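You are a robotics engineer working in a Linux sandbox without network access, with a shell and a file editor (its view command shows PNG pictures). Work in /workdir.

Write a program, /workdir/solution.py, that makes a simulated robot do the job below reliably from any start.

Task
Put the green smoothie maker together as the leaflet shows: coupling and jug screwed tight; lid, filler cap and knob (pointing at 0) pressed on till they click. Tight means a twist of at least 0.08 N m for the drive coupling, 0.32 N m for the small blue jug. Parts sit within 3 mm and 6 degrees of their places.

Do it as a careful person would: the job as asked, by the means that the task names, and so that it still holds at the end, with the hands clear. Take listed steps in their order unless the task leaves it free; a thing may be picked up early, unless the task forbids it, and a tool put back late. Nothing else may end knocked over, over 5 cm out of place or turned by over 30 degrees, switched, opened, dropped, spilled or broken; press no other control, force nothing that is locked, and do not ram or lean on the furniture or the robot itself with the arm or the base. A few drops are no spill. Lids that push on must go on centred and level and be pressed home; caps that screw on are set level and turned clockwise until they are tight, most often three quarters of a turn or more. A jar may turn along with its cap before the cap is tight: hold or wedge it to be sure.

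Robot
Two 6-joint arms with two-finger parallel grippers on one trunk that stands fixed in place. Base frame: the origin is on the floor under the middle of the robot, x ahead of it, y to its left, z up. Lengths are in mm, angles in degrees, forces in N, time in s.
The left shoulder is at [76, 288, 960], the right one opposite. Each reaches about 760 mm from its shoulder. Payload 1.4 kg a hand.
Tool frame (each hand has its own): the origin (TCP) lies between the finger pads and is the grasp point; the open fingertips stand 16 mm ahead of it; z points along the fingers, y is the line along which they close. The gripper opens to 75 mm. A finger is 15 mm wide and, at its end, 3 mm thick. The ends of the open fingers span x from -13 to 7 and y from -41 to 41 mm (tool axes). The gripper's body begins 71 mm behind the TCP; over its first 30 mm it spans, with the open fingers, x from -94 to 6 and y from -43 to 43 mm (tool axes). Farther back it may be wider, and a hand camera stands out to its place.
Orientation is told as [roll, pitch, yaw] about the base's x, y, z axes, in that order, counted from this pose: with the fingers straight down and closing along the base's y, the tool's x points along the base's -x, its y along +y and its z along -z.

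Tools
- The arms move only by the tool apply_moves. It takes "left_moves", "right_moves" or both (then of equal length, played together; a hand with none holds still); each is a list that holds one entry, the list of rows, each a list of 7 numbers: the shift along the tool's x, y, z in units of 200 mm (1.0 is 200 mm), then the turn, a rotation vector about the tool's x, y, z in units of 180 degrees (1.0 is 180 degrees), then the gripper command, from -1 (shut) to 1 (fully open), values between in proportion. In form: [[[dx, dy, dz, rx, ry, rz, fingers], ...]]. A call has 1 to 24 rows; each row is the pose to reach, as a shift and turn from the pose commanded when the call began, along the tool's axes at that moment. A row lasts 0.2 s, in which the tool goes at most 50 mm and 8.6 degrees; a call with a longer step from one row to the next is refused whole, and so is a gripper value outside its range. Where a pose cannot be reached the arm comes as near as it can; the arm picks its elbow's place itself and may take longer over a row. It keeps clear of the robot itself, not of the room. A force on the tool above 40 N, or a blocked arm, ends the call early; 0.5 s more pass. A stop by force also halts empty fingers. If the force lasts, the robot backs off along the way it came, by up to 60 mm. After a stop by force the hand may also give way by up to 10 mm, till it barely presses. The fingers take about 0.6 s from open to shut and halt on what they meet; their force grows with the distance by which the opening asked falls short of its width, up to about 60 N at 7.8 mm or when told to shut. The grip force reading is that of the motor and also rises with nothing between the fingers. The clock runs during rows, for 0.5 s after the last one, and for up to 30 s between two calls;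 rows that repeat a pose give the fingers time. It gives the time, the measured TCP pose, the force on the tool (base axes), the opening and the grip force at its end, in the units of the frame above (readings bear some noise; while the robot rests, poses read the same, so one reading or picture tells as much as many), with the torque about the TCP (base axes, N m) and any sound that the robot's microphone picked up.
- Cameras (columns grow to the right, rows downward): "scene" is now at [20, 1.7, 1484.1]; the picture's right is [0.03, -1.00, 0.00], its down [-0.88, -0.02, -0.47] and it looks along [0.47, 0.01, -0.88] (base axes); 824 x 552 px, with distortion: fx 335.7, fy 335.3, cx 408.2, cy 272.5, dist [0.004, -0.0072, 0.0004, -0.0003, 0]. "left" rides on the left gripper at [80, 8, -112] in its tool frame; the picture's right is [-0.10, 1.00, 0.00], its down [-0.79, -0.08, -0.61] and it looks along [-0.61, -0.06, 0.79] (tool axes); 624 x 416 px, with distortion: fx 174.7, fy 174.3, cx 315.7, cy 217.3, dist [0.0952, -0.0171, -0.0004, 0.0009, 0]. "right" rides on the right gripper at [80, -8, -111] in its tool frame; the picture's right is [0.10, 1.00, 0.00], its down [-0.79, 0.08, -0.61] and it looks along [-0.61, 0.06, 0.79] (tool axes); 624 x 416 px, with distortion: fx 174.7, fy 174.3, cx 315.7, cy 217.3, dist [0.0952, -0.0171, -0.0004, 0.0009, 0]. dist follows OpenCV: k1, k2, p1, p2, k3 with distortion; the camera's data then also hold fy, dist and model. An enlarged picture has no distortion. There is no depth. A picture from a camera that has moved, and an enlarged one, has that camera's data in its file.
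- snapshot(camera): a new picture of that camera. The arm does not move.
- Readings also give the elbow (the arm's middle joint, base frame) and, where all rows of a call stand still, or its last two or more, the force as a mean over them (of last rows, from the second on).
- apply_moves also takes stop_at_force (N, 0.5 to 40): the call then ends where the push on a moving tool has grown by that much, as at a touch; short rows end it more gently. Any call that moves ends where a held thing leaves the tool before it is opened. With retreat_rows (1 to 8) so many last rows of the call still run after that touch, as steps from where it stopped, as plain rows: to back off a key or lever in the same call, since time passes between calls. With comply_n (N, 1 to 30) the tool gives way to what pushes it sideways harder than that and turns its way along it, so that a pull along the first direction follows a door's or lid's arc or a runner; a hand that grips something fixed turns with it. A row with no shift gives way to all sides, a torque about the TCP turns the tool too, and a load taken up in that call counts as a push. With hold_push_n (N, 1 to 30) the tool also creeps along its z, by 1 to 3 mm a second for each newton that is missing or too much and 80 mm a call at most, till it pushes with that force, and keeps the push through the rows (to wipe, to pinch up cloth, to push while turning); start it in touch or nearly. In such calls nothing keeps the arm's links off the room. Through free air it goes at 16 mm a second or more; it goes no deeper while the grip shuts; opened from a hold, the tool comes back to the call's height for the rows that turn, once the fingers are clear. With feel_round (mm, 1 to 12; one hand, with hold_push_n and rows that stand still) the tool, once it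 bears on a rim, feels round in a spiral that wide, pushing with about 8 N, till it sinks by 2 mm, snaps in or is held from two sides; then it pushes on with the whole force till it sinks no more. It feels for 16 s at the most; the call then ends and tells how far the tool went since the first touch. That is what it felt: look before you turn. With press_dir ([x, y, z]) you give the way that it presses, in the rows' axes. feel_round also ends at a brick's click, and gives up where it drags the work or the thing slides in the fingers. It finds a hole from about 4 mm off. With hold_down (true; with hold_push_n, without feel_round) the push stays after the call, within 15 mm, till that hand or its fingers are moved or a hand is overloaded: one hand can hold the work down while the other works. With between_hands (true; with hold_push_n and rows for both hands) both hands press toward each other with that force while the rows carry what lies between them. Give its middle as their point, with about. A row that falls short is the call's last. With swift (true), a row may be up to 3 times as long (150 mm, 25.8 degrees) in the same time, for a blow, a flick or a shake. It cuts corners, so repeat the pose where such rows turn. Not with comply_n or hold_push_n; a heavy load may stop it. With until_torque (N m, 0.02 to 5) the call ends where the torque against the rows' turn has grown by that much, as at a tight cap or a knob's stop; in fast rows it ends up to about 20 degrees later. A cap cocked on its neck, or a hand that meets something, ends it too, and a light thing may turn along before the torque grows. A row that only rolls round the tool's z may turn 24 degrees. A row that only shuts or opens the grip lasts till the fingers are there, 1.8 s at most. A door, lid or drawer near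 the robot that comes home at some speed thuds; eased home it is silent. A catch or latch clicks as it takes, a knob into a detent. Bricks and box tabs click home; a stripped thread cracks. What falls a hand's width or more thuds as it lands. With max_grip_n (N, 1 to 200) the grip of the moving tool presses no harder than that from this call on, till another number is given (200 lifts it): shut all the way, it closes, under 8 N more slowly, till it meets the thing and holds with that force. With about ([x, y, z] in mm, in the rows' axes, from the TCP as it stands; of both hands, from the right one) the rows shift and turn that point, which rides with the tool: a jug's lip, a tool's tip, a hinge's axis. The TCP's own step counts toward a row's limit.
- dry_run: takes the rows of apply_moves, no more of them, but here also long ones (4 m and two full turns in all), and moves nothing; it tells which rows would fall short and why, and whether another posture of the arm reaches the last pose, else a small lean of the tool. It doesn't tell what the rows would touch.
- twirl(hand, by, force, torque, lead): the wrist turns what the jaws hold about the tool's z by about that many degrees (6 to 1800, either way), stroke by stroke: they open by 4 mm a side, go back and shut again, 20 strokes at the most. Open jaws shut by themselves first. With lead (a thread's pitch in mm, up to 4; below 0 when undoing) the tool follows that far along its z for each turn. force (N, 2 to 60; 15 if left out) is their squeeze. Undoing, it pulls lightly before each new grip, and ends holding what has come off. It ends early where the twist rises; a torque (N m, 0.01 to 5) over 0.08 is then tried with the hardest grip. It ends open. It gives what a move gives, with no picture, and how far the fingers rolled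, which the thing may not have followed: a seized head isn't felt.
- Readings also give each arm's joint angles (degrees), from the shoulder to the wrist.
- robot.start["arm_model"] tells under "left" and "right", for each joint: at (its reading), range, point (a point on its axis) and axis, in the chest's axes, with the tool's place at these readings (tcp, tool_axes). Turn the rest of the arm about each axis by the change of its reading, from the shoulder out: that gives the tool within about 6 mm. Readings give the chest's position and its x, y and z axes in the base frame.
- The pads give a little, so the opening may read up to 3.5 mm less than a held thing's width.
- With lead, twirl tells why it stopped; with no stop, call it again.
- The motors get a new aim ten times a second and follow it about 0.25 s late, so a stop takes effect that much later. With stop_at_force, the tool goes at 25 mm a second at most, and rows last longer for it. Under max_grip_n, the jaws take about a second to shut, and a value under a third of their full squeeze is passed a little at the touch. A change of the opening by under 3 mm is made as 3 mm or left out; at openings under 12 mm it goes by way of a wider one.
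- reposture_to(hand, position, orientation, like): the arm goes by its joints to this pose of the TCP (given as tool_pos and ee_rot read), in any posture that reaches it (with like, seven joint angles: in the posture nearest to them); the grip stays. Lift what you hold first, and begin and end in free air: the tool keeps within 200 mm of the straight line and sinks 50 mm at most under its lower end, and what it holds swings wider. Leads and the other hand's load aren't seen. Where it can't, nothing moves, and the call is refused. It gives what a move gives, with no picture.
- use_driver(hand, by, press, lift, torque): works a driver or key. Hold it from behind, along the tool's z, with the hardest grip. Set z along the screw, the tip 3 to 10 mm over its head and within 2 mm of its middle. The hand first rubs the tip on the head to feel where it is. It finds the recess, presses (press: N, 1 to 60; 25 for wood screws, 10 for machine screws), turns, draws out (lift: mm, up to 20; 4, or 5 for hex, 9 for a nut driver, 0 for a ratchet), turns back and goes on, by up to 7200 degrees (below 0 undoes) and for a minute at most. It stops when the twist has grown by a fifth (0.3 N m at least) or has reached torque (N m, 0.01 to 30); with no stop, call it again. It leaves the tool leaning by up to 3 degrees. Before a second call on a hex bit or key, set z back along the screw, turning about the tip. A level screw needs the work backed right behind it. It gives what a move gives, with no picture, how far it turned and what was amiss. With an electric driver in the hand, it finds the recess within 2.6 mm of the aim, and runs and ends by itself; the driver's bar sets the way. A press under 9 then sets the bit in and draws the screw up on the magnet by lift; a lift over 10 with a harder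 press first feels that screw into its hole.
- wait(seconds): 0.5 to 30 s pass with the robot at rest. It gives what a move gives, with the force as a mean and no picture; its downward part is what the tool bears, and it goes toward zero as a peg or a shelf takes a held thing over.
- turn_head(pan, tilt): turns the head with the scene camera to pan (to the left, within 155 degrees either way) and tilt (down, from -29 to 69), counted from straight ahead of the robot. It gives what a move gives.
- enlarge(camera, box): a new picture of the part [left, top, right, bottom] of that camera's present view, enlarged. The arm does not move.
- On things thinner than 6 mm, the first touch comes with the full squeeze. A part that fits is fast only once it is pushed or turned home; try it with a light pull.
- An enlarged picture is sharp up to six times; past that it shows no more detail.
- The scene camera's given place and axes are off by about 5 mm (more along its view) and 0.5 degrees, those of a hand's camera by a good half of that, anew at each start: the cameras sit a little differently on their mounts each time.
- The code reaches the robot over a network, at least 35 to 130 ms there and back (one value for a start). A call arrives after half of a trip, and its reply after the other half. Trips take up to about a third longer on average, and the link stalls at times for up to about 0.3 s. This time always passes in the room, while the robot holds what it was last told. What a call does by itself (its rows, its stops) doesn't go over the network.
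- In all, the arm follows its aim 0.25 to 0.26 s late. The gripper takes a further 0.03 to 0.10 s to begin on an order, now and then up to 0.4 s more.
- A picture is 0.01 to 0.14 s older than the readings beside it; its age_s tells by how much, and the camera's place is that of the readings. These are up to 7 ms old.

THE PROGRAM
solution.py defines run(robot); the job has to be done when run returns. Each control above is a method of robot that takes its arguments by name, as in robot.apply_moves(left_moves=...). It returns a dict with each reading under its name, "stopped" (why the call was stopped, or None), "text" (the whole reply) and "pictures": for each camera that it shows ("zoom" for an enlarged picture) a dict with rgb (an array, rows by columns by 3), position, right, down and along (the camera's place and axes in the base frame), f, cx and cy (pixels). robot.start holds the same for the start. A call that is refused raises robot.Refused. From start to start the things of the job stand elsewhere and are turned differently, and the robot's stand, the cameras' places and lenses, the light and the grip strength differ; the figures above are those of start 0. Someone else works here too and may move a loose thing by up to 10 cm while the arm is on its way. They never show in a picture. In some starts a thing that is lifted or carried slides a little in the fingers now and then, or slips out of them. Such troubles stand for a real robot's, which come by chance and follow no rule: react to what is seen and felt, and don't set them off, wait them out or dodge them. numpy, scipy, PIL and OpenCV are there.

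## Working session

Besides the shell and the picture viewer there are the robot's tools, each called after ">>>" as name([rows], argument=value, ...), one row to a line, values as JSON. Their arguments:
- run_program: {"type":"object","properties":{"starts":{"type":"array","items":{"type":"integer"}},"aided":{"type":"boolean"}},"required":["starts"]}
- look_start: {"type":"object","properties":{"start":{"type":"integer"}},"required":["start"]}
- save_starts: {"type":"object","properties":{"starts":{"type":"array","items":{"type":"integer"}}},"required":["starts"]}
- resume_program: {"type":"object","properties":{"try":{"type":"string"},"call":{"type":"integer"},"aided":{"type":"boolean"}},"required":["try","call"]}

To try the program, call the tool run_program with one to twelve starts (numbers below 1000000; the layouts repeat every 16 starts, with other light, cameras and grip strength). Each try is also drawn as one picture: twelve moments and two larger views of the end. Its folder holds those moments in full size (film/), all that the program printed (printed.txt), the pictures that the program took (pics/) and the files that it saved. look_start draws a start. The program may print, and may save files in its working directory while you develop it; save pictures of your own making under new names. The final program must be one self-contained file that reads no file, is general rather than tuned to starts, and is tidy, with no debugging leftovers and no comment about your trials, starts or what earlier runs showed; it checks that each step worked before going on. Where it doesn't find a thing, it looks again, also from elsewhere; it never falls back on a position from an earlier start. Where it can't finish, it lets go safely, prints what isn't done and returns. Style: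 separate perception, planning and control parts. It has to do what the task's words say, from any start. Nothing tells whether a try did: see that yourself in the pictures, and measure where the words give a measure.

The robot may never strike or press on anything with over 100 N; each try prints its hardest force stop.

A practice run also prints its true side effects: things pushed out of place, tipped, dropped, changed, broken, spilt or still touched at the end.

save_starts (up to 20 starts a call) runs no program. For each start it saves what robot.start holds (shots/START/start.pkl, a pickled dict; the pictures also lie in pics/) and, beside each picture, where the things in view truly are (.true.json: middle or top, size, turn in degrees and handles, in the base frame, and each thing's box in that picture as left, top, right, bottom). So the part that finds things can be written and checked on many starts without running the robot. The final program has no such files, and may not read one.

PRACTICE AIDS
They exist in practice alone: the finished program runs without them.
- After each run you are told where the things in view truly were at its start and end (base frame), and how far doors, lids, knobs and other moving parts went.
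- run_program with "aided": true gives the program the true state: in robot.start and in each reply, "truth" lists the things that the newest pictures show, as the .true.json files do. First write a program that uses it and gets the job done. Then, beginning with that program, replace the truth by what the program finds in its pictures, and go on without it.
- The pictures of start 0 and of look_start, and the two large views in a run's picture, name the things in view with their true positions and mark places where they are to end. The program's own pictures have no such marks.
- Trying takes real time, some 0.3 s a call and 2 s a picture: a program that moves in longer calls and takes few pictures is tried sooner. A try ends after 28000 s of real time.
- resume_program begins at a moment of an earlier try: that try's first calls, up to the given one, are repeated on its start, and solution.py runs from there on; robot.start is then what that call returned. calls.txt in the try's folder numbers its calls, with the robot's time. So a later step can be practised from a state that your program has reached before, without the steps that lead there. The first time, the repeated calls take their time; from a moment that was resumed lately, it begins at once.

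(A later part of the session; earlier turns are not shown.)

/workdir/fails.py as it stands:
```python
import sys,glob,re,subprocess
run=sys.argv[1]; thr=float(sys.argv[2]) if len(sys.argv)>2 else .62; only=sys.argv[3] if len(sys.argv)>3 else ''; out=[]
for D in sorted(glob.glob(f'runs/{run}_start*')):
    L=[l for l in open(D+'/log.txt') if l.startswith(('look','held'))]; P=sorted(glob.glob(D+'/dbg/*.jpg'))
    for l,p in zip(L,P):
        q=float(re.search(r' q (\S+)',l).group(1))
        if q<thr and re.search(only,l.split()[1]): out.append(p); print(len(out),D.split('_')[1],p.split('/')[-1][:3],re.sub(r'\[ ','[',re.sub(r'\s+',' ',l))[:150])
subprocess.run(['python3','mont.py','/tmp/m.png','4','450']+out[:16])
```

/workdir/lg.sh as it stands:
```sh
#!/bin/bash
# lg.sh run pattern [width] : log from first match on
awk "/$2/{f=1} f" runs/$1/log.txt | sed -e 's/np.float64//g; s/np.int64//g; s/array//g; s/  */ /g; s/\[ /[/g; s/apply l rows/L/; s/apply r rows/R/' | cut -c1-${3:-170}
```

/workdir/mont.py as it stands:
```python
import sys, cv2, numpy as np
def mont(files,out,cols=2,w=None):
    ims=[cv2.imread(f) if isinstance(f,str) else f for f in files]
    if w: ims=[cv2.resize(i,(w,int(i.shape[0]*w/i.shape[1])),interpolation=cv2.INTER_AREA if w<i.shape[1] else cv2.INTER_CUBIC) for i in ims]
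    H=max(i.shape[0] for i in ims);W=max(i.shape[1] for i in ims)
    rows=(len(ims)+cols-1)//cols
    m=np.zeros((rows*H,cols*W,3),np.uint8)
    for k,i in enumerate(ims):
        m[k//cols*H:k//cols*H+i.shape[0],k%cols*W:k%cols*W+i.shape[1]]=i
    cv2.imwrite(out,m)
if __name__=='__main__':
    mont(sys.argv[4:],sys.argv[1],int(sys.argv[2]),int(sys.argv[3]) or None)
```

```bash
cd /workdir; grep -E "^(turn|examine|stroke)|until_torque" runs/018_start14/log.txt | sed -e 's/np.float64//g; s/np.int64//g; s/  */ /g; s/\[ /[/g' | cut -c1-150 | tail -48; echo; ./lg.sh 018_start4 "^plan coupling" 165 | grep -v "^look base" | tail -22
```

```text
 #84 t113.3 apply {'until_torque': 0.15} l rows 24 p[495.4 29. 853.3] F[-1. -0.9 0.5] T[-0.02, -0.04, 0.03] w28.1/27 
examine coupling [-0.2 -0.3 1.9] yaw -118.1 tilt 0.2
stroke plan coupling ((177.17445118515323), ((25), (20), 0), (-120))
 #100 t137.3 apply {'until_torque': 0.15} l rows 24 p[495.1 28.6 851.9] F[-0.9 0. 0.5] T[0.07, 0.17, 0.01] w29.1/27 
examine coupling [-0.3 -0.4 1.6] yaw 122.4 tilt 0.2
stroke plan coupling ((177.76941089525693), ((25), (20), 0), (-120))
 #117 t165.9 apply {'until_torque': 0.15} l rows 24 p[495.1 27. 850. ] F[-4.1 1.3 0.4] T[-0.02, -0.15, 0.05] w27.4/27 
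examine coupling [-0.3 -0.1 1.1] yaw 2.3 tilt 0.4
stroke plan coupling ((177.3457324571536), ((25), (20), 0), (-120))
 #134 t191.3 apply {'until_torque': 0.15} l rows 24 p[495.2 27.8 851.5] F[-3.4 0.6 0.5] T[-0.08, -0.07, 0.09] w28.6/26 
examine coupling [0. -0. 0.6] yaw -117.5 tilt 0.3
stroke plan coupling ((177.35426514263924), ((25), (20), 0), (-120))
turn 10 hand -9.5 Tz 0.03 0.03 F [2.3 -0.7 1.8] [-0.1 -0.2 0.4] 97. 22. 833.] yaw 66.0 tilt 0 base -178 lag [0.2 -0.3 1.4 -0.5 -0.6 0.9]
turn 20 hand -19.5 Tz 0.05 0.06 F [1.9 -2.5 2.3] [-0.1 0.2 0.2] 97. 22. 833.] yaw 56.0 tilt 0 base -178 lag [0.2 0.3 0.2 0.6 -0.5 0.8]
turn 30 hand -29.5 Tz 0.01 0.01 F [1.5 -2.1 2.5] [-0. 0.4 0.1] 97. 22. 833.] yaw 47.0 tilt 0 base -178 lag [0.2 0.2 0.4 0.5 -0.5 0.7]
turn 40 hand -39.7 Tz 0.06 0.06 F [1.7 -1.7 1.5] [-0. 0.3 0.2] 97. 22. 833.] yaw 37.0 tilt 0 base -178 lag [0.2 0.1 0.5 0.5 -0.5 0.6]
turn 50 hand -49.9 Tz 0.06 0.06 F [1.7 -2.4 1.9] [-0. 0.5 -0.1] 97. 22. 833.] yaw 27.0 tilt 0 base -178 lag [0.2 0.4 -0.1 1. -0.4 0.4]
turn 60 hand -59.8 Tz 0.04 0.04 F [-1. -1.2 2.2] [0.2 0.7 -0.4] 97. 22. 832.] yaw 17.0 tilt 0 base -178 lag [0.2 1.1 0.6 0.3 -0.3 0.5]
turn 70 hand -69.5 Tz 0.05 0.05 F [-2.9 0.9 1.8] [-0. 0.5 -0.2] 497. 22. 832.] yaw 7.0 tilt 0 base -178 lag [0.2 1.1 -0.3 0.8 -0.5 0.8]
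turn 80 hand -79.5 Tz 0.02 0.02 F [-2.3 1.5 1.3] [0.3 0.5 -0.6] 97. 22. 832.] yaw -3.0 tilt 0 base -178 lag [0.2 1.5 -0.8 1.3 -0.5 0.7]
turn 90 hand -89.7 Tz 0.00 0.00 F [0.2 -1.1 2.3] [0.5 1. -0.4] 7. 22. 832.] yaw -13.0 tilt 0 base -178 lag [0.2 1.4 -0.5 1. -0.3 0.5]
turn 100 hand -99.5 Tz 0.02 0.03 F [-2.2 0.2 1.4] [0.4 0.8 -0.5] 7. 22. 832.] yaw -22.0 tilt 0 base -178 lag [0.2 1. 0.3 0.3 -0.5 0.7]
turn 110 hand -109.4 Tz 0.03 0.04 F [-3.3 1.6 1. ] [0.7 0.6 -0.7] 7. 22. 832.] yaw -32.0 tilt 0 base -178 lag [0.2 1.2 -0.1 0.7 -0.6 0.9]
turn 120 hand -119.3 Tz 0.06 0.07 F [-2.6 1. 1.1] [0.8 0.5 -0.7] 7. 22. 832.] yaw -41.0 tilt 0 base -178 lag [0.2 1.4 -0.6 1. -0.4 1. ]
examine coupling [-0.2 -0.3 0.5] yaw 123.1 tilt 0.2
stroke plan coupling ((177.6160979393499), ((25), (20), 0), (-120))
turn 10 hand -9.1 Tz 0.16 0.16 F [-1.1 -1.1 2.1] [-0.2 -0.3 -0.4] 7. 22. 832.] yaw -50.0 tilt 0 base -178 lag [0.2 -0. 0.7 0.1 -0.5 1.2]
turn 20 hand -16.6 Tz 0.51 0.52 F [1. -1.7 1.1] [0.2 0.5 -0.3] 7. 22. 832.] yaw -55.0 tilt 0 base -178 lag [0.2 -0.7 2. -1.2 -1. 3.6]
turn 30 hand -26.8 Tz 0.39 0.39 F [1.3 -2. 1.6] [2. 1.1 -0.7] 7. 22. 832.] yaw -55.0 tilt 0 base -178 lag [0. 0.3 0. 0.9 -0.8 3.2]
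turn 40 hand -38.2 Tz 0.20 0.20 F [1.8 -1.7 2.2] [0.6 0.8 -0.9] 7. 22. 832.] yaw -55.0 tilt 0 base -178 lag [0.1 0.2 0.2 0.8 -0.7 2. ]
turn 50 hand -48.2 Tz 0.13 0.13 F [2.1 -1.1 0.9] [0.6 1.2 -0.8] 7. 22. 832.] yaw -55.0 tilt 0 base -178 lag [0.1 -0.2 0.9 0.2 -0.5 2. ]
turn 60 hand -58.2 Tz 0.21 0.21 F [1.4 -0.5 1.3] [1.4 -0. -1.2] 7. 22. 832.] yaw -55.0 tilt 0 base -178 lag [0.3 -0.2 0.7 0.8 -1. 2. ]
turn 70 hand -67.4 Tz 0.35 0.35 F [-2.2 -0.7 0.2] [2.5 -1.4 -1.2] 7. 22. 832.] yaw -55.0 tilt 0 base -178 lag [0.3 0.6 -0.3 1.7 -1. 2.8]
turn 80 hand -77.9 Tz 0.34 0.34 F [-1.4 -1.1 1.3] [2.6 -1.9 -1.5] 7. 22. 832.] yaw -55.0 tilt 0 base -178 lag [0.2 1.1 -0.1 1.7 -0.4 2.4]
turn 90 hand -88.8 Tz 0.08 0.09 F [-2.4 1.2 0. ] [0.7 -0.4 -1.8] 7. 22. 832.] yaw -55.0 tilt 0 base -178 lag [0.2 1.4 -0.8 1.7 -0.5 1.5]
turn 100 hand -98.3 Tz 0.19 0.20 F [-3.2 0.3 0.5] [-0.1 1.3 -1.8] 7. 22. 832.] yaw -55.0 tilt 0 base -178 lag [0.2 1. 0. 0.6 -0.9 1.9]
turn 110 hand -108.2 Tz 0.30 0.30 F [1. -1.1 0.7] [-0. 0.7 -1.4] 7. 22. 832.] yaw -55.0 tilt 0 base -178 lag [0.2 0.8 0.4 0.4 -0.3 2.1]
turn 120 hand -117.9 Tz 0.37 0.37 F [-1.5 -0.6 0.4] [0.2 -0.7 -1.8] 7. 22. 832.] yaw -55.0 tilt 0 base -178 lag [0.2 1. -0. 1. -0.3 2.5]
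examine coupling [0.5 0.4 0.3] yaw 5.0 tilt 0.4
stroke plan coupling ((176.59986291368537), ((25), (20), 0), (-120))
turn 10 hand -10.0 Tz -0.03 -0.03 F [2.8 -2.3 1.7] [-0.2 -0. 0.2] 7. 22. 832.] yaw -55.0 tilt 0 base -178 lag [0.2 0. 0.7 0.2 -0.4 0.3]
turn 20 hand -17.2 Tz 0.41 0.41 F [-1.5 -1. -0.3] [-0.2 0. -0.3] 7. 22. 832.] yaw -55.0 tilt 0 base -178 lag [0.2 0.2 0.3 0.3 -0.6 3.1]
turn 30 hand -27.2 Tz 0.42 0.42 F [1.8 -2.2 1.3] [2.4 0.1 -0.1] 7. 22. 832.] yaw -55.0 tilt 0 base -178 lag [0.1 -0. 0.7 0.5 -0.9 3. ]
turn 40 hand -38.2 Tz 0.22 0.22 F [-0.3 -1. 0.1] [4.8 -1.4 -0.3] 7. 22. 832.] yaw -55.0 tilt 0 base -178 lag [0.2 -0.1 0.6 1.4 -0.9 2. ]
turn 50 hand -48.6 Tz 0.15 0.14 F [3.5 -2. 0.4] [7.4 -2.7 0.1] 7. 22. 832.] yaw -55.0 tilt 0 base -178 lag [0.1 -0.3 1. 1.8 -0.7 1.5]
turn 60 hand -59.3 Tz 0.20 0.22 F [4.8 -1.3 0.1] [12.4 -8.4 1.7] 7. 22. 832.] yaw -56.0 tilt 0 base -178 lag [0.3 0. 0.4 4.1 -0.6 1. ]
turn 70 hand -60.7 Tz -0.07 -0.08 F [0.5 -1. 0. ] [18.4 -13.9 3.6] 7. 22. 832.] yaw -54.0 tilt 0 base -178 lag [0. 0.1 -0.1 0.9 0.1 0. ]
examine coupling [-0.1 -0.7 0.7] yaw -55.7 tilt 0.3

held coupling [458.9 59.6 764.6] yaw -88.0 tilt 0.4 q 0.83 130 moved [-0.1 0. 0. ] true coupling [452. 66. 767.] yaw -93.0 tilt 0
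 #50 t72.3 L 24 p[500.8 -97.6 867.4] F[-2.5 1.7 -0.7] T[0.01, 0.04, -0.01] w27.4/28 
held coupling [508.9 -113.9 857.8] yaw -78.2 tilt 0.4 q 0.81 130 moved [0.2 -0. -0.1] true coupling [503. -107. 857.] yaw -83.0 tilt 1
 #53 t73.9 L 2 p[501.5 -98.4 859.6] F[-0.6 0.5 0.1] T[-0.01, 0.02, -0.01] w27.4/27 
gauge coupling est [-1.1 0.4 17.4] yaw -0.7 tilt 0.1 | true [-1.5 0. 16.8] ] yaw -83.0 tilt 0 lag [-0.2 1.4 -0.7 0.3 0.7 -0.8]
 #55 t75.4 L 3 p[503.9 -97.9 858.1] F[-0.1 0.5 -0.1] T[-0.01, 0.01, -0.01] w27.4/27 
gauge coupling est [-0.1 -0.4 15.9] yaw -0.6 tilt 0.1 | true [-0.5 -1. 15.8] ] yaw -83.0 tilt 0 lag [0. 1. 0.1 -0.4 0.4 0.3]
 #57 t76.9 L 3 p[503.8 -98.3 855.5] F[0.4 0.1 0.6] T[0.01, 0.01, -0.05] w27.4/27 
gauge coupling est [0.5 -0.1 13.2] yaw -0.6 tilt 0.3 | true [0.5 0. 12.8] ] yaw -83.0 tilt 0 lag [0.1 1.3 -0.3 -0.1 0.2 0.4]
 #59 t78.4 L 3 p[503.5 -99. 851.2] F[0.1 -0.2 0.4] T[0.0, 0.0, 0.01] w27.4/27 
gauge coupling est [-0.1 -0.7 8.9] yaw -0.8 tilt 0.2 | true [-0.5 -1. 8.8] ] yaw -83.0 tilt 0 lag [0. 1.2 -0.2 -0.1 -0.1 -0.2]
 #61 t79.9 L 3 p[502.9 -97.2 847.8] F[-0.3 0. 0.2] T[0.01, 0.01, 0.02] w27.4/27 
gauge coupling est [-0.8 0.6 5.1] yaw -0.7 tilt 0.6 | true [-0.5 0. 4.8] ] yaw -83.0 tilt 1 lag [0.1 1. -0.4 0.6 0.4 0.4]
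 #63 t81.2 L 2 p[503.5 -97.7 844.8] F[-2.5 2.3 -0.1] T[-0.12, 0.07, -0.01] w27.4/27 
 #64 t82.3 L 2 p[503. -97.9 844.8] F[0.2 0.2 2.5] T[-0.22, 0.15, 0.0] w27.4/27 
held coupling [517.2 -118.3 839.9] yaw -78.3 tilt 4.6 q 0.69 127 moved [7.8 -2.2 5. ] true coupling [504. -108. 834.] yaw -84.0 tilt 0
gauge coupling est [7.4 -2. 7.2] yaw -0.7 tilt 4.7 | true [-0.5 0. 1.8] ] yaw -84.0 tilt 0 lag [0.1 1.3 -0.1 -0.4 0.4 0.5]
TROUBLE the coupling does not go down
 #67 t83.7 L 1 p[500.7 -93.4 846.4] F[0. 0.8 -8. ] T[-0.09, -0.01, 0.03] w27.4/28 
 #68 t89.2 L 24 p[454.7 53.7 837.9] F[-6.1 0.5 10.4] T[0.06, 0.0, 0.04] w27.4/28 
 #69 t90.6 L 4 p[474.1 35.8 836.9] F[-15.5 5.5 23.7] T[0.55, -0.04, -0.06] w27.5/29 
 #70 t94.9 L 20 p[473.7 32.9 839.1] F[-2.7 2.6 2.5] T[-0.13, -0.12, -0.02] w27.4/27 stopped in row 19 (left hand): the force on the tool passed its limit at 42 N (th
```

```bash
cd /workdir; ./lg.sh 018_start10 "^plan jug" 150 | grep -v "^ #" | grep -v "^look base.*q 0.[789]" | head -64
```

```text
plan jug ((2.1836413814880826), ((-5), (40), -1), (-122.2878210284471))
look jug [563.1 -316. 743.9] yaw -86.8 tilt 0.6 q 0.88 583 moved [-7. 1.1 -0.1] true jug [566.9 -314.5 744. ] yaw -87.0 tilt 0
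look jug [563.1 -315.7 743.5] yaw -86.5 tilt 0.3 q 0.76 575 moved [-0. 0.3 -0.4] true jug [566.9 -314.5 744. ] yaw -87.0 tilt 0
reach jug [3.2 -4.7 4.6]
held jug [565.9 -317. 745. ] yaw -87.7 tilt 1.3 q 0.82 520 moved [3.1 -1.6 0.7] true jug [571.6 -317.5 741. ] yaw -89.0 tilt 2
sag jug [2.2 1.1 -2.4]
held jug [567.6 -316.4 768.1] yaw -87.4 tilt 1.4 q 0.84 520 moved [0.2 -0.1 -0.1] true jug [572.2 -317.5 763. ] yaw -88.0 tilt 2
held jug [491.3 -2.4 890. ] yaw -31.3 tilt 0.5 q 0.82 519 moved [0.5 -0.3 -0.3] true jug [495. -5.3 888. ] yaw -33.0 tilt 0
gauge jug est [-3.4 0.3 15.2] yaw -3.7 tilt 0.5 | true [-2.2 0.1 14. ] ] yaw -41.0 tilt 1 lag [0.3 -1.3 -0.5 -1.6 0.1 0.7]
gauge jug est [-0.9 -0.5 14.3] yaw -6.7 tilt 0.5 | true [-0.2 -0.9 13. ] ] yaw -41.0 tilt 1 lag [-0.1 0.2 -0.7 -1.7 0.5 0. ]
gauge jug est [-0.2 -0.3 11.8] yaw -6.6 tilt 0.3 | true [0.8 0.1 11. ] ] yaw -41.0 tilt 1 lag [0. 0.2 -0.9 -1.5 0.4 0.1]
gauge jug est [0.7 -0.1 11.5] yaw -6.7 tilt 0.5 | true [0.8 0.1 10. ] ] yaw -41.0 tilt 1 lag [-0. 0.3 -0.8 -1.6 0.5 0.1]
gauge jug est [-1.5 0.1 8. ] yaw -6.7 tilt 1.4 | true [-0.2 0.1 6. ] ] yaw -41.0 tilt 1 lag [-0.1 0. -0.6 -1.4 1. 0.6]
held jug [495.7 -1.7 862.6] yaw -39.7 tilt 0.7 q 0.83 502 moved [0.5 -0.2 -0.2] true jug [498.8 -1.9 861. ] yaw -41.0 tilt 1
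gauge jug est [1.1 0.7 6.9] yaw -7.4 tilt 0.8 | true [1.8 1.1 5. ] ] yaw -41.0 tilt 1 lag [0.1 0.2 -0.7 -1.7 0.3 0. ]
held jug [496.3 -1.5 860.1] yaw -39.6 tilt 0.8 q 0.84 505 moved [-0.2 0.1 0.1] true jug [499.8 -1.9 858. ] yaw -41.0 tilt 1
gauge jug est [1.8 0.9 4.8] yaw -7.4 tilt 1.1 | true [1.8 1.1 3. ] ] yaw -41.0 tilt 1 lag [-0.1 0.9 -0.6 -1.9 0.4 0. ]
look jug [495.9 -4.7 859.7] yaw -114.2 tilt 0.3 q 0.84 559 moved [-0.2 1.9 3.9] true jug [497.1 -2.5 858. ] yaw -115.0 tilt 0
examine jug [1.9 0.2 3.9] yaw 155.3 tilt 0.3
stroke plan jug ((135.3904941818515), ((70), (50), -1), (-105))
look jug [494.3 -0.2 859.3] yaw -114.1 tilt 0.5 q 0.80 450 moved [-1.6 4.4 -0.4] true jug [497.1 -2.5 858. ] yaw -115.0 tilt 0
reach jug [0.9 1.2 -5.6]
held jug [494.8 -2. 859.9] yaw -112.4 tilt 0.8 q 0.83 426 moved [0.7 -1.8 0.6] true jug [498.1 -5.1 857. ] yaw -112.0 tilt 1
turn 10 hand -9.7 Tz 0.08 0.06 F [0.2 -0.6 6.9] [-0.1 -0.7 -1.6] -4.8 857. ] yaw -122.0 tilt 1 base -179 lag [0.3 1.1 0.4 3.4 -1.8 0.2]
turn 20 hand -19.1 Tz 0.07 0.12 F [1.3 0.1 7.7] [-0.2 -0.9 -1.7] -4.8 857. ] yaw -131.0 tilt 1 base -179 lag [0.4 0.8 0.9 3.3 -1.9 0.8]
turn 30 hand -29.1 Tz 0.14 0.14 F [0.8 -1. 6.1] [-0.5 -0.7 -2.1] -4.5 856. ] yaw -141.0 tilt 1 base -179 lag [0.3 1.1 0.1 4.1 -1.4 0.8]
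turn 40 hand -39.1 Tz 0.16 0.11 F [-0.5 -1.1 7.3] [-0.4 -0.9 -2.3] -3.6 856. ] yaw -151.0 tilt 1 base -179 lag [0.3 0.8 0.7 3.7 -1.2 0.9]
turn 50 hand -49.1 Tz 0.11 0.10 F [0.1 -0.9 6.8] [-0.7 -0.8 -2.4] -4. 856. ] yaw -161.0 tilt 1 base -179 lag [0.4 0.7 0.7 4.1 -0.9 1. ]
turn 60 hand -59.1 Tz 0.14 0.10 F [-0.5 -1.3 5.6] [-0.1 -0.4 -2.2] -3.6 856. ] yaw -171.0 tilt 1 base -179 lag [0.4 1. -0.5 4. -0.6 1.2]
turn 70 hand -69.3 Tz 0.15 -0.01 F [-3.1 -1.4 5.8] [-0.2 -0.6 -2.9] -2.4 856. ] yaw 179.0 tilt 1 base -179 lag [0.3 2.1 -0.6 3.6 -0.1 1.3]
turn 80 hand -79.3 Tz 0.09 0.04 F [-1.6 -2.6 5. ] [0. -0.7 -2.6] -2.1 856. ] yaw 169.0 tilt 1 base -179 lag [0.4 2.2 -0.9 3.3 0.1 1.6]
turn 90 hand -89.2 Tz 0.10 0.03 F [-2.5 -2.5 4.6] [0.2 -0.8 -2.6] -1.7 856. ] yaw 159.0 tilt 1 base -179 lag [0.4 2.5 -1.6 3.2 0.5 2. ]
turn 100 hand -99.4 Tz 0.11 0.11 F [-2. -3.1 4.6] [0.8 -0.8 -2.1] -2.4 856. ] yaw 148.0 tilt 1 base -179 lag [0.4 2.8 -2.1 2.8 0.7 2.2]
look base [504.5 2.9 750.8] yaw 174.0 tilt 0.8 q 0.29 109 moved [8.1 7.4 10.3] true base [496.5 -4.4 740. ] yaw -179.0 tilt 0
TROUBLE the base is not where it was
stroke plan jug ((138.64190991808644), ((100), (50), 1), (-105))
look jug [493.6 -0.1 857.9] yaw 148.3 tilt 0.2 q 0.86 431 moved [-4.8 2.4 -1.5] true jug [497.4 -3.1 857. ] yaw 149.0 tilt 0
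reach jug [5.4 1. -0.5]
held jug [494. -2.3 857.6] yaw 145.5 tilt 0.7 q 0.80 382 moved [0.5 -2.1 -0.3] true jug [496.8 -4. 857. ] yaw 146.0 tilt 1
turn 10 hand -10.1 Tz 0.01 0.04 F [1.1 -0.5 7.3] [-1.1 -0.5 -1.5] -3.7 856. ] yaw 137.0 tilt 1 base -179 lag [0.3 0.9 0.6 3.1 -2.2 0.6]
turn 20 hand -20.1 Tz 0.04 0.04 F [0.8 -0.1 7.4] [-1.2 -0.3 -1.7] -3.2 856. ] yaw 127.0 tilt 1 base -179 lag [0.4 1.1 0.4 4.1 -1.9 0.5]
turn 30 hand -29.8 Tz 0.01 0.01 F [0.8 -0.3 6.2] [-1. -0.5 -1.6] -3.2 856. ] yaw 117.0 tilt 1 base -179 lag [0.3 1. 0.8 4.1 -1.5 0.8]
turn 40 hand -39.6 Tz 0.02 0.05 F [0.1 -0.7 7.4] [-1.3 -0.2 -1.6] -2.6 856. ] yaw 107.0 tilt 1 base -179 lag [0.5 1.3 0.3 5. -1.6 0.8]
turn 50 hand -49.2 Tz 0.01 0.09 F [-1.9 -0.5 6.8] [-1.1 -0. -2.1] -1.3 855. ] yaw 98.0 tilt 1 base -179 lag [0.3 2.5 -0.2 4.9 -1.3 1. ]
turn 60 hand -59.3 Tz -0.02 0.13 F [-2.2 -1.6 6. ] [-1.4 -0.2 -2. ] 2 -1.5 855. ] yaw 88.0 tilt 1 base -179 lag [0.2 2.6 -0.4 5.8 -0.8 0.8]
turn 70 hand -69.0 Tz 0.04 0.18 F [-2.1 -1.5 6.8] [-1.3 -0.2 -1.7] 5 -1. 855. ] yaw 78.0 tilt 2 base -179 lag [0.2 2.9 -0.9 6.2 -0.5 1. ]
turn 80 hand -78.3 Tz 0.15 0.35 F [-2.9 -2.2 5.5] [-0.9 0.2 -1.5] 3 -0.1 854. ] yaw 69.0 tilt 2 base -179 lag [0.2 3.1 -1.1 6.4 -0.6 1.5]
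turn 90 hand -87.3 Tz 0.38 0.49 F [-1.5 -1.6 5.6] [-1.1 -0. -0.9] 2 0.4 854. ] yaw 60.0 tilt 2 base -179 lag [0.2 3.1 -1. 6.1 -0.8 2.3]
turn 100 hand -96.5 Tz 0.59 0.63 F [-0.4 -3.3 5.2] [-0.6 -0. -0.3] 5 1.3 853. ] yaw 51.0 tilt 3 base -179 lag [0.2 3.2 -1.1 6.1 -0.9 3.1]
look base [498.8 -0.7 748.4] yaw 178.5 tilt 0.1 q 0.35 66 moved [4.4 4. 10.2] true base [496.5 -4.4 740. ] yaw -179.0 tilt 0
TROUBLE the base is not where it was
```

```bash
cd /workdir; grep -h heard runs/018*/log.txt | cut -c1-200; ./lg.sh 018_start3 "^plan foot" 200 | tail -8; ./lg.sh 018_start5 "^plan ring" 130 | grep -E "plan|held|TROUBLE|look ring" | head -8;  python3 fails.py 018 0.7
```

```text
reach foot [-0.9 -0.3 0.5]
 #24 t38.7 apply {'max_grip_n': 200} l rows 1 p[290.8 328.9 781. ] F[-1.4 0.6 0.2] T[-0.02, -0.02, -0.01] w4.3/52 
held foot [282.9 299.8 742.6] yaw 128.5 tilt 1.0 q 0.92 282 moved [0.3 -0.3 1.1] true foot [279. 299. 744.] yaw 129.0 tilt 1
 #26 t40.0 L 3 p[291.8 329. 807.5] F[-0.4 0. -1.1] T[-0.01, 0.04, 0.0] w7.4/0 
sag foot [0.8 -0.4 1.7]
held foot [285.9 307.5 747.6] yaw 134.3 tilt 5.0 q 0.46 294 moved [1.8 7.7 -21.4] true foot [280. 305. 741.] yaw 132.0 tilt 8
TROUBLE the foot is not where it was
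 #28 t41.3 L 1 p[293.4 329.1 813.3] F[0.4 -0.2 -0.9] T[-0.03, -0.04, 0.0] w0.0/38 stopped in row 1 (left hand): the held thing left the tool; the commanded pose is now the measured one
plan ring ((0.7782692791733901), ((-25), (40), -1), (168.0300292319494))
look ring [577. 72.4 753.4] yaw -90.0 tilt 0.3 q 0.83 330 moved [-1.9 -8. 1.4] true ring [578. 80. 752.] yaw -90.0 tilt 0
look ring [578.9 71.8 755. ] yaw -90.0 tilt 0.3 q 0.81 299 moved [1.8 -0.6 1.6] true ring [578. 80. 752.] yaw -90.0 tilt 0
held ring [580. 70.1 755.9] yaw -90.1 tilt 1.1 q 0.79 278 moved [1.4 -1.3 1.4] true ring [579. 79. 752.] yaw -94.0 tilt 1
held ring [580. 70.6 778.2] yaw -90.1 tilt 1.1 q 0.77 277 moved [0.3 -0.1 -0.1] true ring [579. 79. 775.] yaw -94.0 tilt 1
held ring [524.4 -107. 902.1] yaw -100.0 tilt 9.6 q 0.77 276 moved [0.7 -0.3 -0.1] true ring [513. -94. 886.] yaw -104.0 tilt 9
TROUBLE the seat of the ring is out of reach
plan ring ((0.9931211050385509), ((-25), (40), 1), (157.90992176036616))
1 start10 069 look base [504.5 2.9 750.8] yaw 174.0 tilt 0.8 q 0.29 109 moved [8.1 7.4 10.3] true base [496.5 -4.4 740. ] yaw -179.0 tilt 0 
2 start10 072 look base [498.8 -0.7 748.4] yaw 178.5 tilt 0.1 q 0.35 66 moved [4.4 4. 10.2] true base [496.5 -4.4 740. ] yaw -179.0 tilt 0 
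3 start3 009 held foot [285.9 307.5 747.6] yaw 134.3 tilt 5.0 q 0.46 294 moved [1.8 7.7 -21.4] true foot [280. 305. 741.] yaw 132.0 tilt 8 
4 start4 023 held coupling [517.2 -118.3 839.9] yaw -78.3 tilt 4.6 q 0.69 127 moved [7.8 -2.2 5. ] true coupling [504. -108. 834.] yaw -84.0 tilt 0 
5 start5 045 look ring [524.1 -106. 861.5] yaw -110.9 tilt 3.3 q 0.48 311 moved [1.5 -2.2 12.2] true ring [515. -96. 852.] yaw -107.0 tilt 0 
```

View /tmp/m.png

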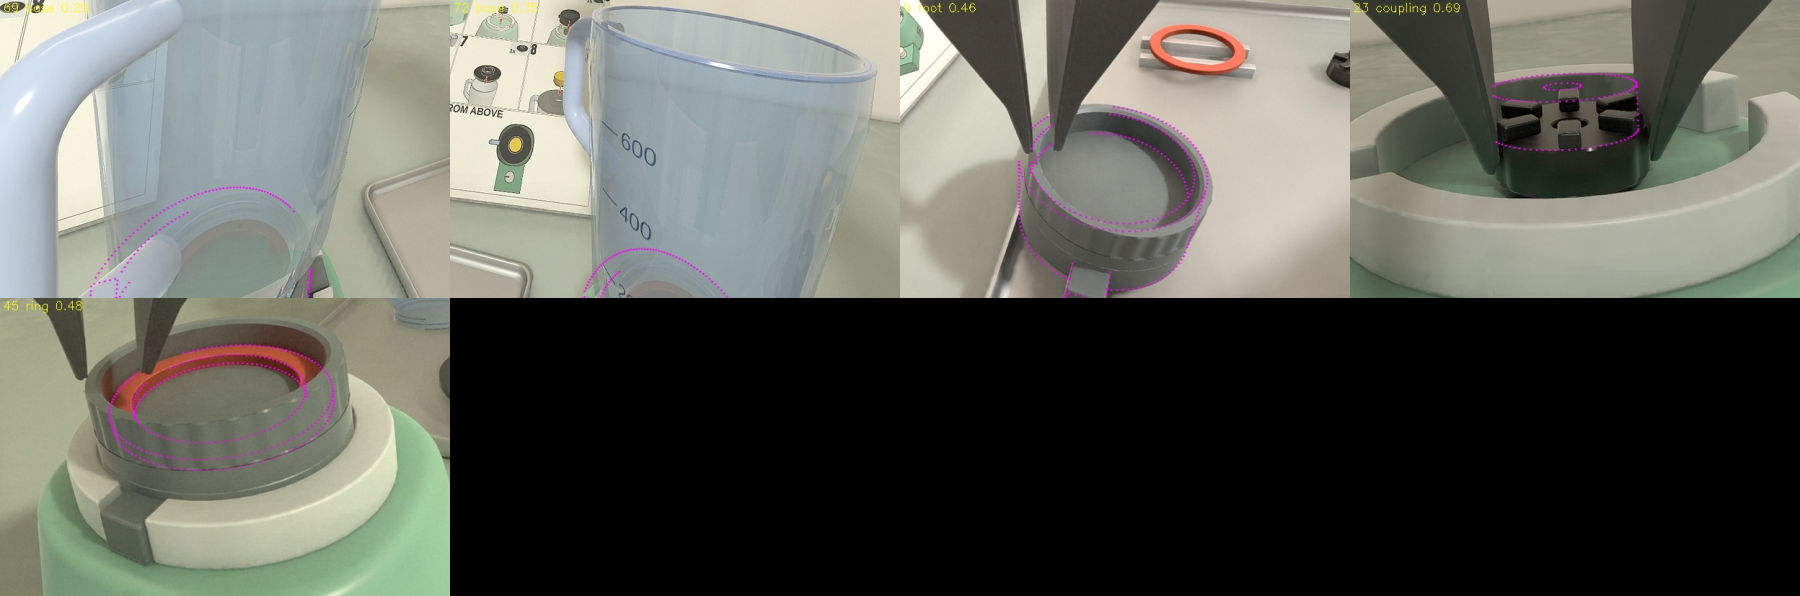

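```bash
cd /workdir; ./lg.sh 018_start5 "^look base" 140 | grep -E "^(cal|look base|look foot|examine|gauge|TROU|plan)" | sed -n '9,60p' | cut -c1-125
```

```text
cal [-0.8 -2.4 3. -4.1 -1.6 -1.9 0.4 -0.4 0. ] [518.2 -101.2 740. ] yaw -179.3 tilt 0.0 [2.5 2.7 5.8]
cal [-0.6 -3.3 4.2 -4.3 -2.1 -1.6 0. -0.4 -0. ] [514.7 -98.2 740. ] yaw -179.4 tilt 0.0 [2.6 3. ]
look base [516.8 -100.5 741.2] yaw -179.0 tilt 0.7 q 0.96 432 moved [2.1 -2.3 1.2] true base [516.5 -97.8 740. ] yaw -178.0 t
cal [-0.5 -3.8 5.5 -5.4 -2.3 -1.5 0.1 -0.5 -0. ] [516. -99.3 740. ] yaw -179.4 tilt 0.0 [2.2 2. 2.2]
plan foot ((0.9747663440973455), ((-40), (40), 1), (179.44621086601688))
look foot [620.5 208.9 745.1] yaw 59.7 tilt 0.6 q 0.90 373 moved [6.6 -15.9 1.1] true foot [617. 226. 744.] yaw 60.0 tilt 0
look foot [623.1 209.7 746.2] yaw 59.7 tilt 0.7 q 0.88 360 moved [2.6 0.9 1.1] true foot [617. 226. 744.] yaw 60.0 tilt 0
look base [521. -102.5 744.4] yaw -179.0 tilt 0.6 q 0.91 322 moved [5. -3.1 4.4] true base [516.5 -97.8 740. ] yaw -178.0 til
look base [522.1 -103.4 745. ] yaw -179.2 tilt 0.7 q 0.85 247 moved [1. -1. 0.6] true base [516.5 -97.8 740. ] yaw -178.0 til
gauge foot est [-3.3 0.7 24. ] yaw 0.0 tilt 0.4 | true [-3.5 0.8 22.8] .] yaw 91.0 tilt 0 lag [0.3 1.1 -1.5 -0.3 0.7 -0.4]
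look base [521.1 -104.3 744.9] yaw -179.6 tilt 0.6 q 0.89 255 moved [-1. -0.8 -0.1] true base [516.5 -97.8 740. ] yaw -178.0 
gauge foot est [1.4 -1.7 22.2] yaw 0.2 tilt 0.9 | true [0.5 -1.2 20.8] .] yaw 91.0 tilt 1 lag [0.1 0.5 -0.3 -0.6 0.5 0.2]
look base [522.2 -103.5 745.4] yaw -179.2 tilt 0.8 q 0.83 221 moved [1.1 0.7 0.5] true base [516.5 -97.8 740. ] yaw -178.0 ti
gauge foot est [-0. 0.3 15.3] yaw -0.3 tilt 0.4 | true [-0.5 0.8 13.8] .] yaw 91.0 tilt 1 lag [0. 0.4 0.2 -1. 0.5 0.2]
look base [521.8 -103.1 745.7] yaw -179.1 tilt 0.7 q 0.80 221 moved [-0.3 0.4 0.3] true base [516.5 -97.8 740. ] yaw -178.0 t
gauge foot est [1.1 -0.8 14.8] yaw -0.1 tilt 0.5 | true [0.5 -0.2 13.8] .] yaw 91.0 tilt 1 lag [-0. 0.8 -0.3 -0.4 0.5 -0.5]
look base [521.7 -102.8 745.5] yaw -178.7 tilt 0.8 q 0.81 211 moved [-0.2 0.3 -0.2] true base [516.5 -97.8 740. ] yaw -178.0 
gauge foot est [-0.4 0.5 13.2] yaw -0.5 tilt 0.2 | true [-0.5 0.8 11.8] .] yaw 91.0 tilt 0 lag [0. 1. -0.6 0.2 0.4 -0.6]
look base [521.8 -103.5 745.1] yaw -179.4 tilt 0.6 q 0.81 206 moved [0.1 -0.7 -0.5] true base [516.5 -97.8 740. ] yaw -178.0 
gauge foot est [-1.1 0.9 12.4] yaw 0.6 tilt 0.2 | true [-1.5 0.8 11.8] .] yaw 91.0 tilt 0 lag [0. 0.9 -0.8 0.2 0.5 -0.7]
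look base [521.2 -104. 745.4] yaw -179.5 tilt 0.6 q 0.78 212 moved [-0.6 -0.5 0.4] true base [516.5 -97.8 740. ] yaw -178.0 t
gauge foot est [0.4 -0.2 12.3] yaw 0.3 tilt 0.4 | true [0.5 -0.2 10.8] .] yaw 91.0 tilt 1 lag [0. 0.9 -0.7 -0.3 -0.2 0.1]
look base [521.6 -103.5 745.1] yaw -179.5 tilt 0.6 q 0.79 211 moved [0.3 0.5 -0.3] true base [516.5 -97.8 740. ] yaw -178.0 t
gauge foot est [0.7 -0.3 11.7] yaw -0.2 tilt 0.7 | true [0.5 -0.2 10.8] .] yaw 91.0 tilt 1 lag [0. 1.3 -0.8 -0.3 -0.2 0.2]
look base [522.3 -103.3 745.2] yaw -179.1 tilt 0.8 q 0.81 210 moved [0.8 0.2 0.1] true base [516.5 -97.8 740. ] yaw -178.0 ti
gauge foot est [0.3 0.7 4.2] yaw 1.9 tilt 0.5 | true [-0.5 0.8 2.8] .] yaw 93.0 tilt 0 lag [-0. 0.5 0.1 0.2 0.7 0.3]
look base [521.9 -104. 745.7] yaw -179.1 tilt 0.7 q 0.82 210 moved [-0.4 -0.7 0.5] true base [516.5 -97.8 740. ] yaw -178.0 t
gauge foot est [0.5 1.1 2.7] yaw 0.9 tilt 0.4 | true [-0.5 1.8 1.8] .] yaw 93.0 tilt 0 lag [0. 0.5 -0.1 -0.9 0.7 0.2]
look base [523. -104.7 746.5] yaw -179.1 tilt 0.6 q 0.83 203 moved [1.1 -0.7 0.8] true base [516.5 -97.8 740. ] yaw -178.0 ti
look foot [523.9 -104.7 839.2] yaw 92.0 tilt 0.6 q 0.86 269 moved [0.7 1.1 0.4] true foot [516. -97. 832.] yaw 93.0 tilt 0
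examine foot [-1.1 0.7 0.4] yaw -178.9 tilt 0.1
plan ring ((0.7782692791733901), ((-25), (40), -1), (168.0300292319494))
look base [527.4 -111.3 748.6] yaw 164.8 tilt 0.3 q 0.86 191 moved [4.4 -6.5 2. ] true base [516.5 -97.8 740. ] yaw -178.0 ti
TROUBLE the seat of the ring is out of reach
plan ring ((0.9931211050385509), ((-25), (40), 1), (157.90992176036616))
look base [522.9 -104.9 745.1] yaw -179.6 tilt 0.3 q 0.95 180 moved [4.8 -5.6 5.1] true base [516.5 -97.8 740. ] yaw -178.0 t
look base [524.5 -106.9 746.4] yaw -179.8 tilt 0.2 q 0.96 179 moved [1.6 -2. 1.3] true base [516.5 -97.8 740. ] yaw -178.0 ti
gauge ring est [-1.7 1.8 22.3] yaw 0.2 tilt 0.2 | true [0. 2. 21.6] yaw -108.0 tilt 10 lag [0.2 0. 1.5 -1.3 -0.2 0.3]
look base [524.1 -107.4 746.7] yaw -179.3 tilt 0.3 q 0.97 216 moved [-0.4 -0.5 0.3] true base [516.5 -97.8 740. ] yaw -178.0 
gauge ring est [-0.5 0.7 19.2] yaw -0.2 tilt 0.4 | true [1. 1. 17.6] yaw -107.0 tilt 10 lag [0. 1.3 -1. 0.3 -0.4 -0.2]
look base [523.9 -107.1 746.4] yaw -179.4 tilt 0.4 q 0.97 221 moved [-0.3 0.3 -0.3] true base [516.5 -97.8 740. ] yaw -178.0 
gauge ring est [1. -0.6 19.4] yaw -0.1 tilt 0.9 | true [2. 0. 18.6] yaw -107.0 tilt 10 lag [0. 1.9 -1.6 0.8 -0.4 -0.3]
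look base [524.7 -106.9 746.7] yaw -179.4 tilt 0.5 q 0.94 228 moved [0.8 0.2 0.3] true base [516.5 -97.8 740. ] yaw -178.0 ti
gauge ring est [-1.7 1.3 5.7] yaw -0.1 tilt 0.4 | true [0. 2. 5.6] yaw -108.0 tilt 10 lag [-0. 1.1 -1.5 0.7 -0.4 -0.3]
look base [524.7 -107. 746.7] yaw -179.3 tilt 0.5 q 0.94 221 moved [0. -0.1 0. ] true base [516.5 -97.8 740. ] yaw -178.0 til
gauge ring est [-1.7 1.3 5.7] yaw -0.2 tilt 0.4 | true [0. 2. 5.6] yaw -108.0 tilt 10 lag [-0. 1.1 -1.5 0.7 -0.4 -0.3]
look base [524.7 -108.1 746.8] yaw -179.4 tilt 0.4 q 0.92 212 moved [-0. -1.1 0.1] true base [516.5 -97.8 740. ] yaw -178.0 t
gauge ring est [-2.6 -0. 6.3] yaw -0.3 tilt 0.7 | true [-1. 1. 6.6] yaw -108.0 tilt 9 lag [0. 0.8 -0.3 -0.2 -0.5 -0.5]
look base [519.9 -102.5 737.3] yaw -179.5 tilt 1.6 q 0.91 238 moved [-4.7 5.6 -9.6] true base [516.5 -97.8 740. ] yaw -178.0 
TROUBLE the ring is not on its seat
```

```bash
cd /workdir; ls; wc -l src/*.py *.py | tail -40; cat build.sh
```

```text
__pycache__
base1.pkl
baseviews.pkl
build.sh
bundle.py
cal12.pkl
cal12b.pkl
dev.py
devvis.py
dv.py
exp1.py
exp2.py
exp3.py
exp4.py
exp_knob.py
exp_left.py
exp_pull.py
fails.py
glyphs.pkl
harness.py
ik.py
ims_base.pkl
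ims_foot.pkl
ims_knob.pkl
kin.py
lg.sh
mont.py
pics
res1.pkl
runs
shapes0.py
shapes1.py
shots
solution.py
src
src_v1
start0
t1.py
t10.py
t11.py
t12.py
t13.py
t14.py
t15.py
t16.py
t17.py
t18.py
t19.py
t2.py
t20.py
t21.py
t22.py
t23.py
t24.py
t3.py
t4.py
t5.py
t6.py
t7.py
t8.py
t9.py
vis0.py
which.py
    31 exp3.py
    63 exp4.py
    57 exp_knob.py
    60 exp_left.py
    42 exp_pull.py
     8 fails.py
    56 harness.py
    38 ik.py
    39 kin.py
    12 mont.py
    36 shapes0.py
    33 shapes1.py
  1563 solution.py
    15 t1.py
    24 t10.py
    15 t11.py
    12 t12.py
     6 t13.py
    19 t14.py
     9 t15.py
     8 t16.py
    24 t17.py
    40 t18.py
    46 t19.py
    18 t2.py
    32 t20.py
    17 t21.py
    24 t22.py
    22 t23.py
    18 t24.py
    13 t3.py
    22 t4.py
    28 t5.py
    19 t6.py
    20 t7.py
    21 t8.py
    16 t9.py
    14 vis0.py
     2 which.py
  4318 total
#!/bin/bash
# build.sh [extra dev files...] -> solution.py
cd /workdir
cat $(for f in a_head b_models b_parts c_fit d_calib e_survey f_kin g_plan h_control i_job; do [ -f src/$f.py ] && echo src/$f.py; done) "$@" > solution.py
python3 -c "import solution" && echo built $(wc -l < solution.py)
```

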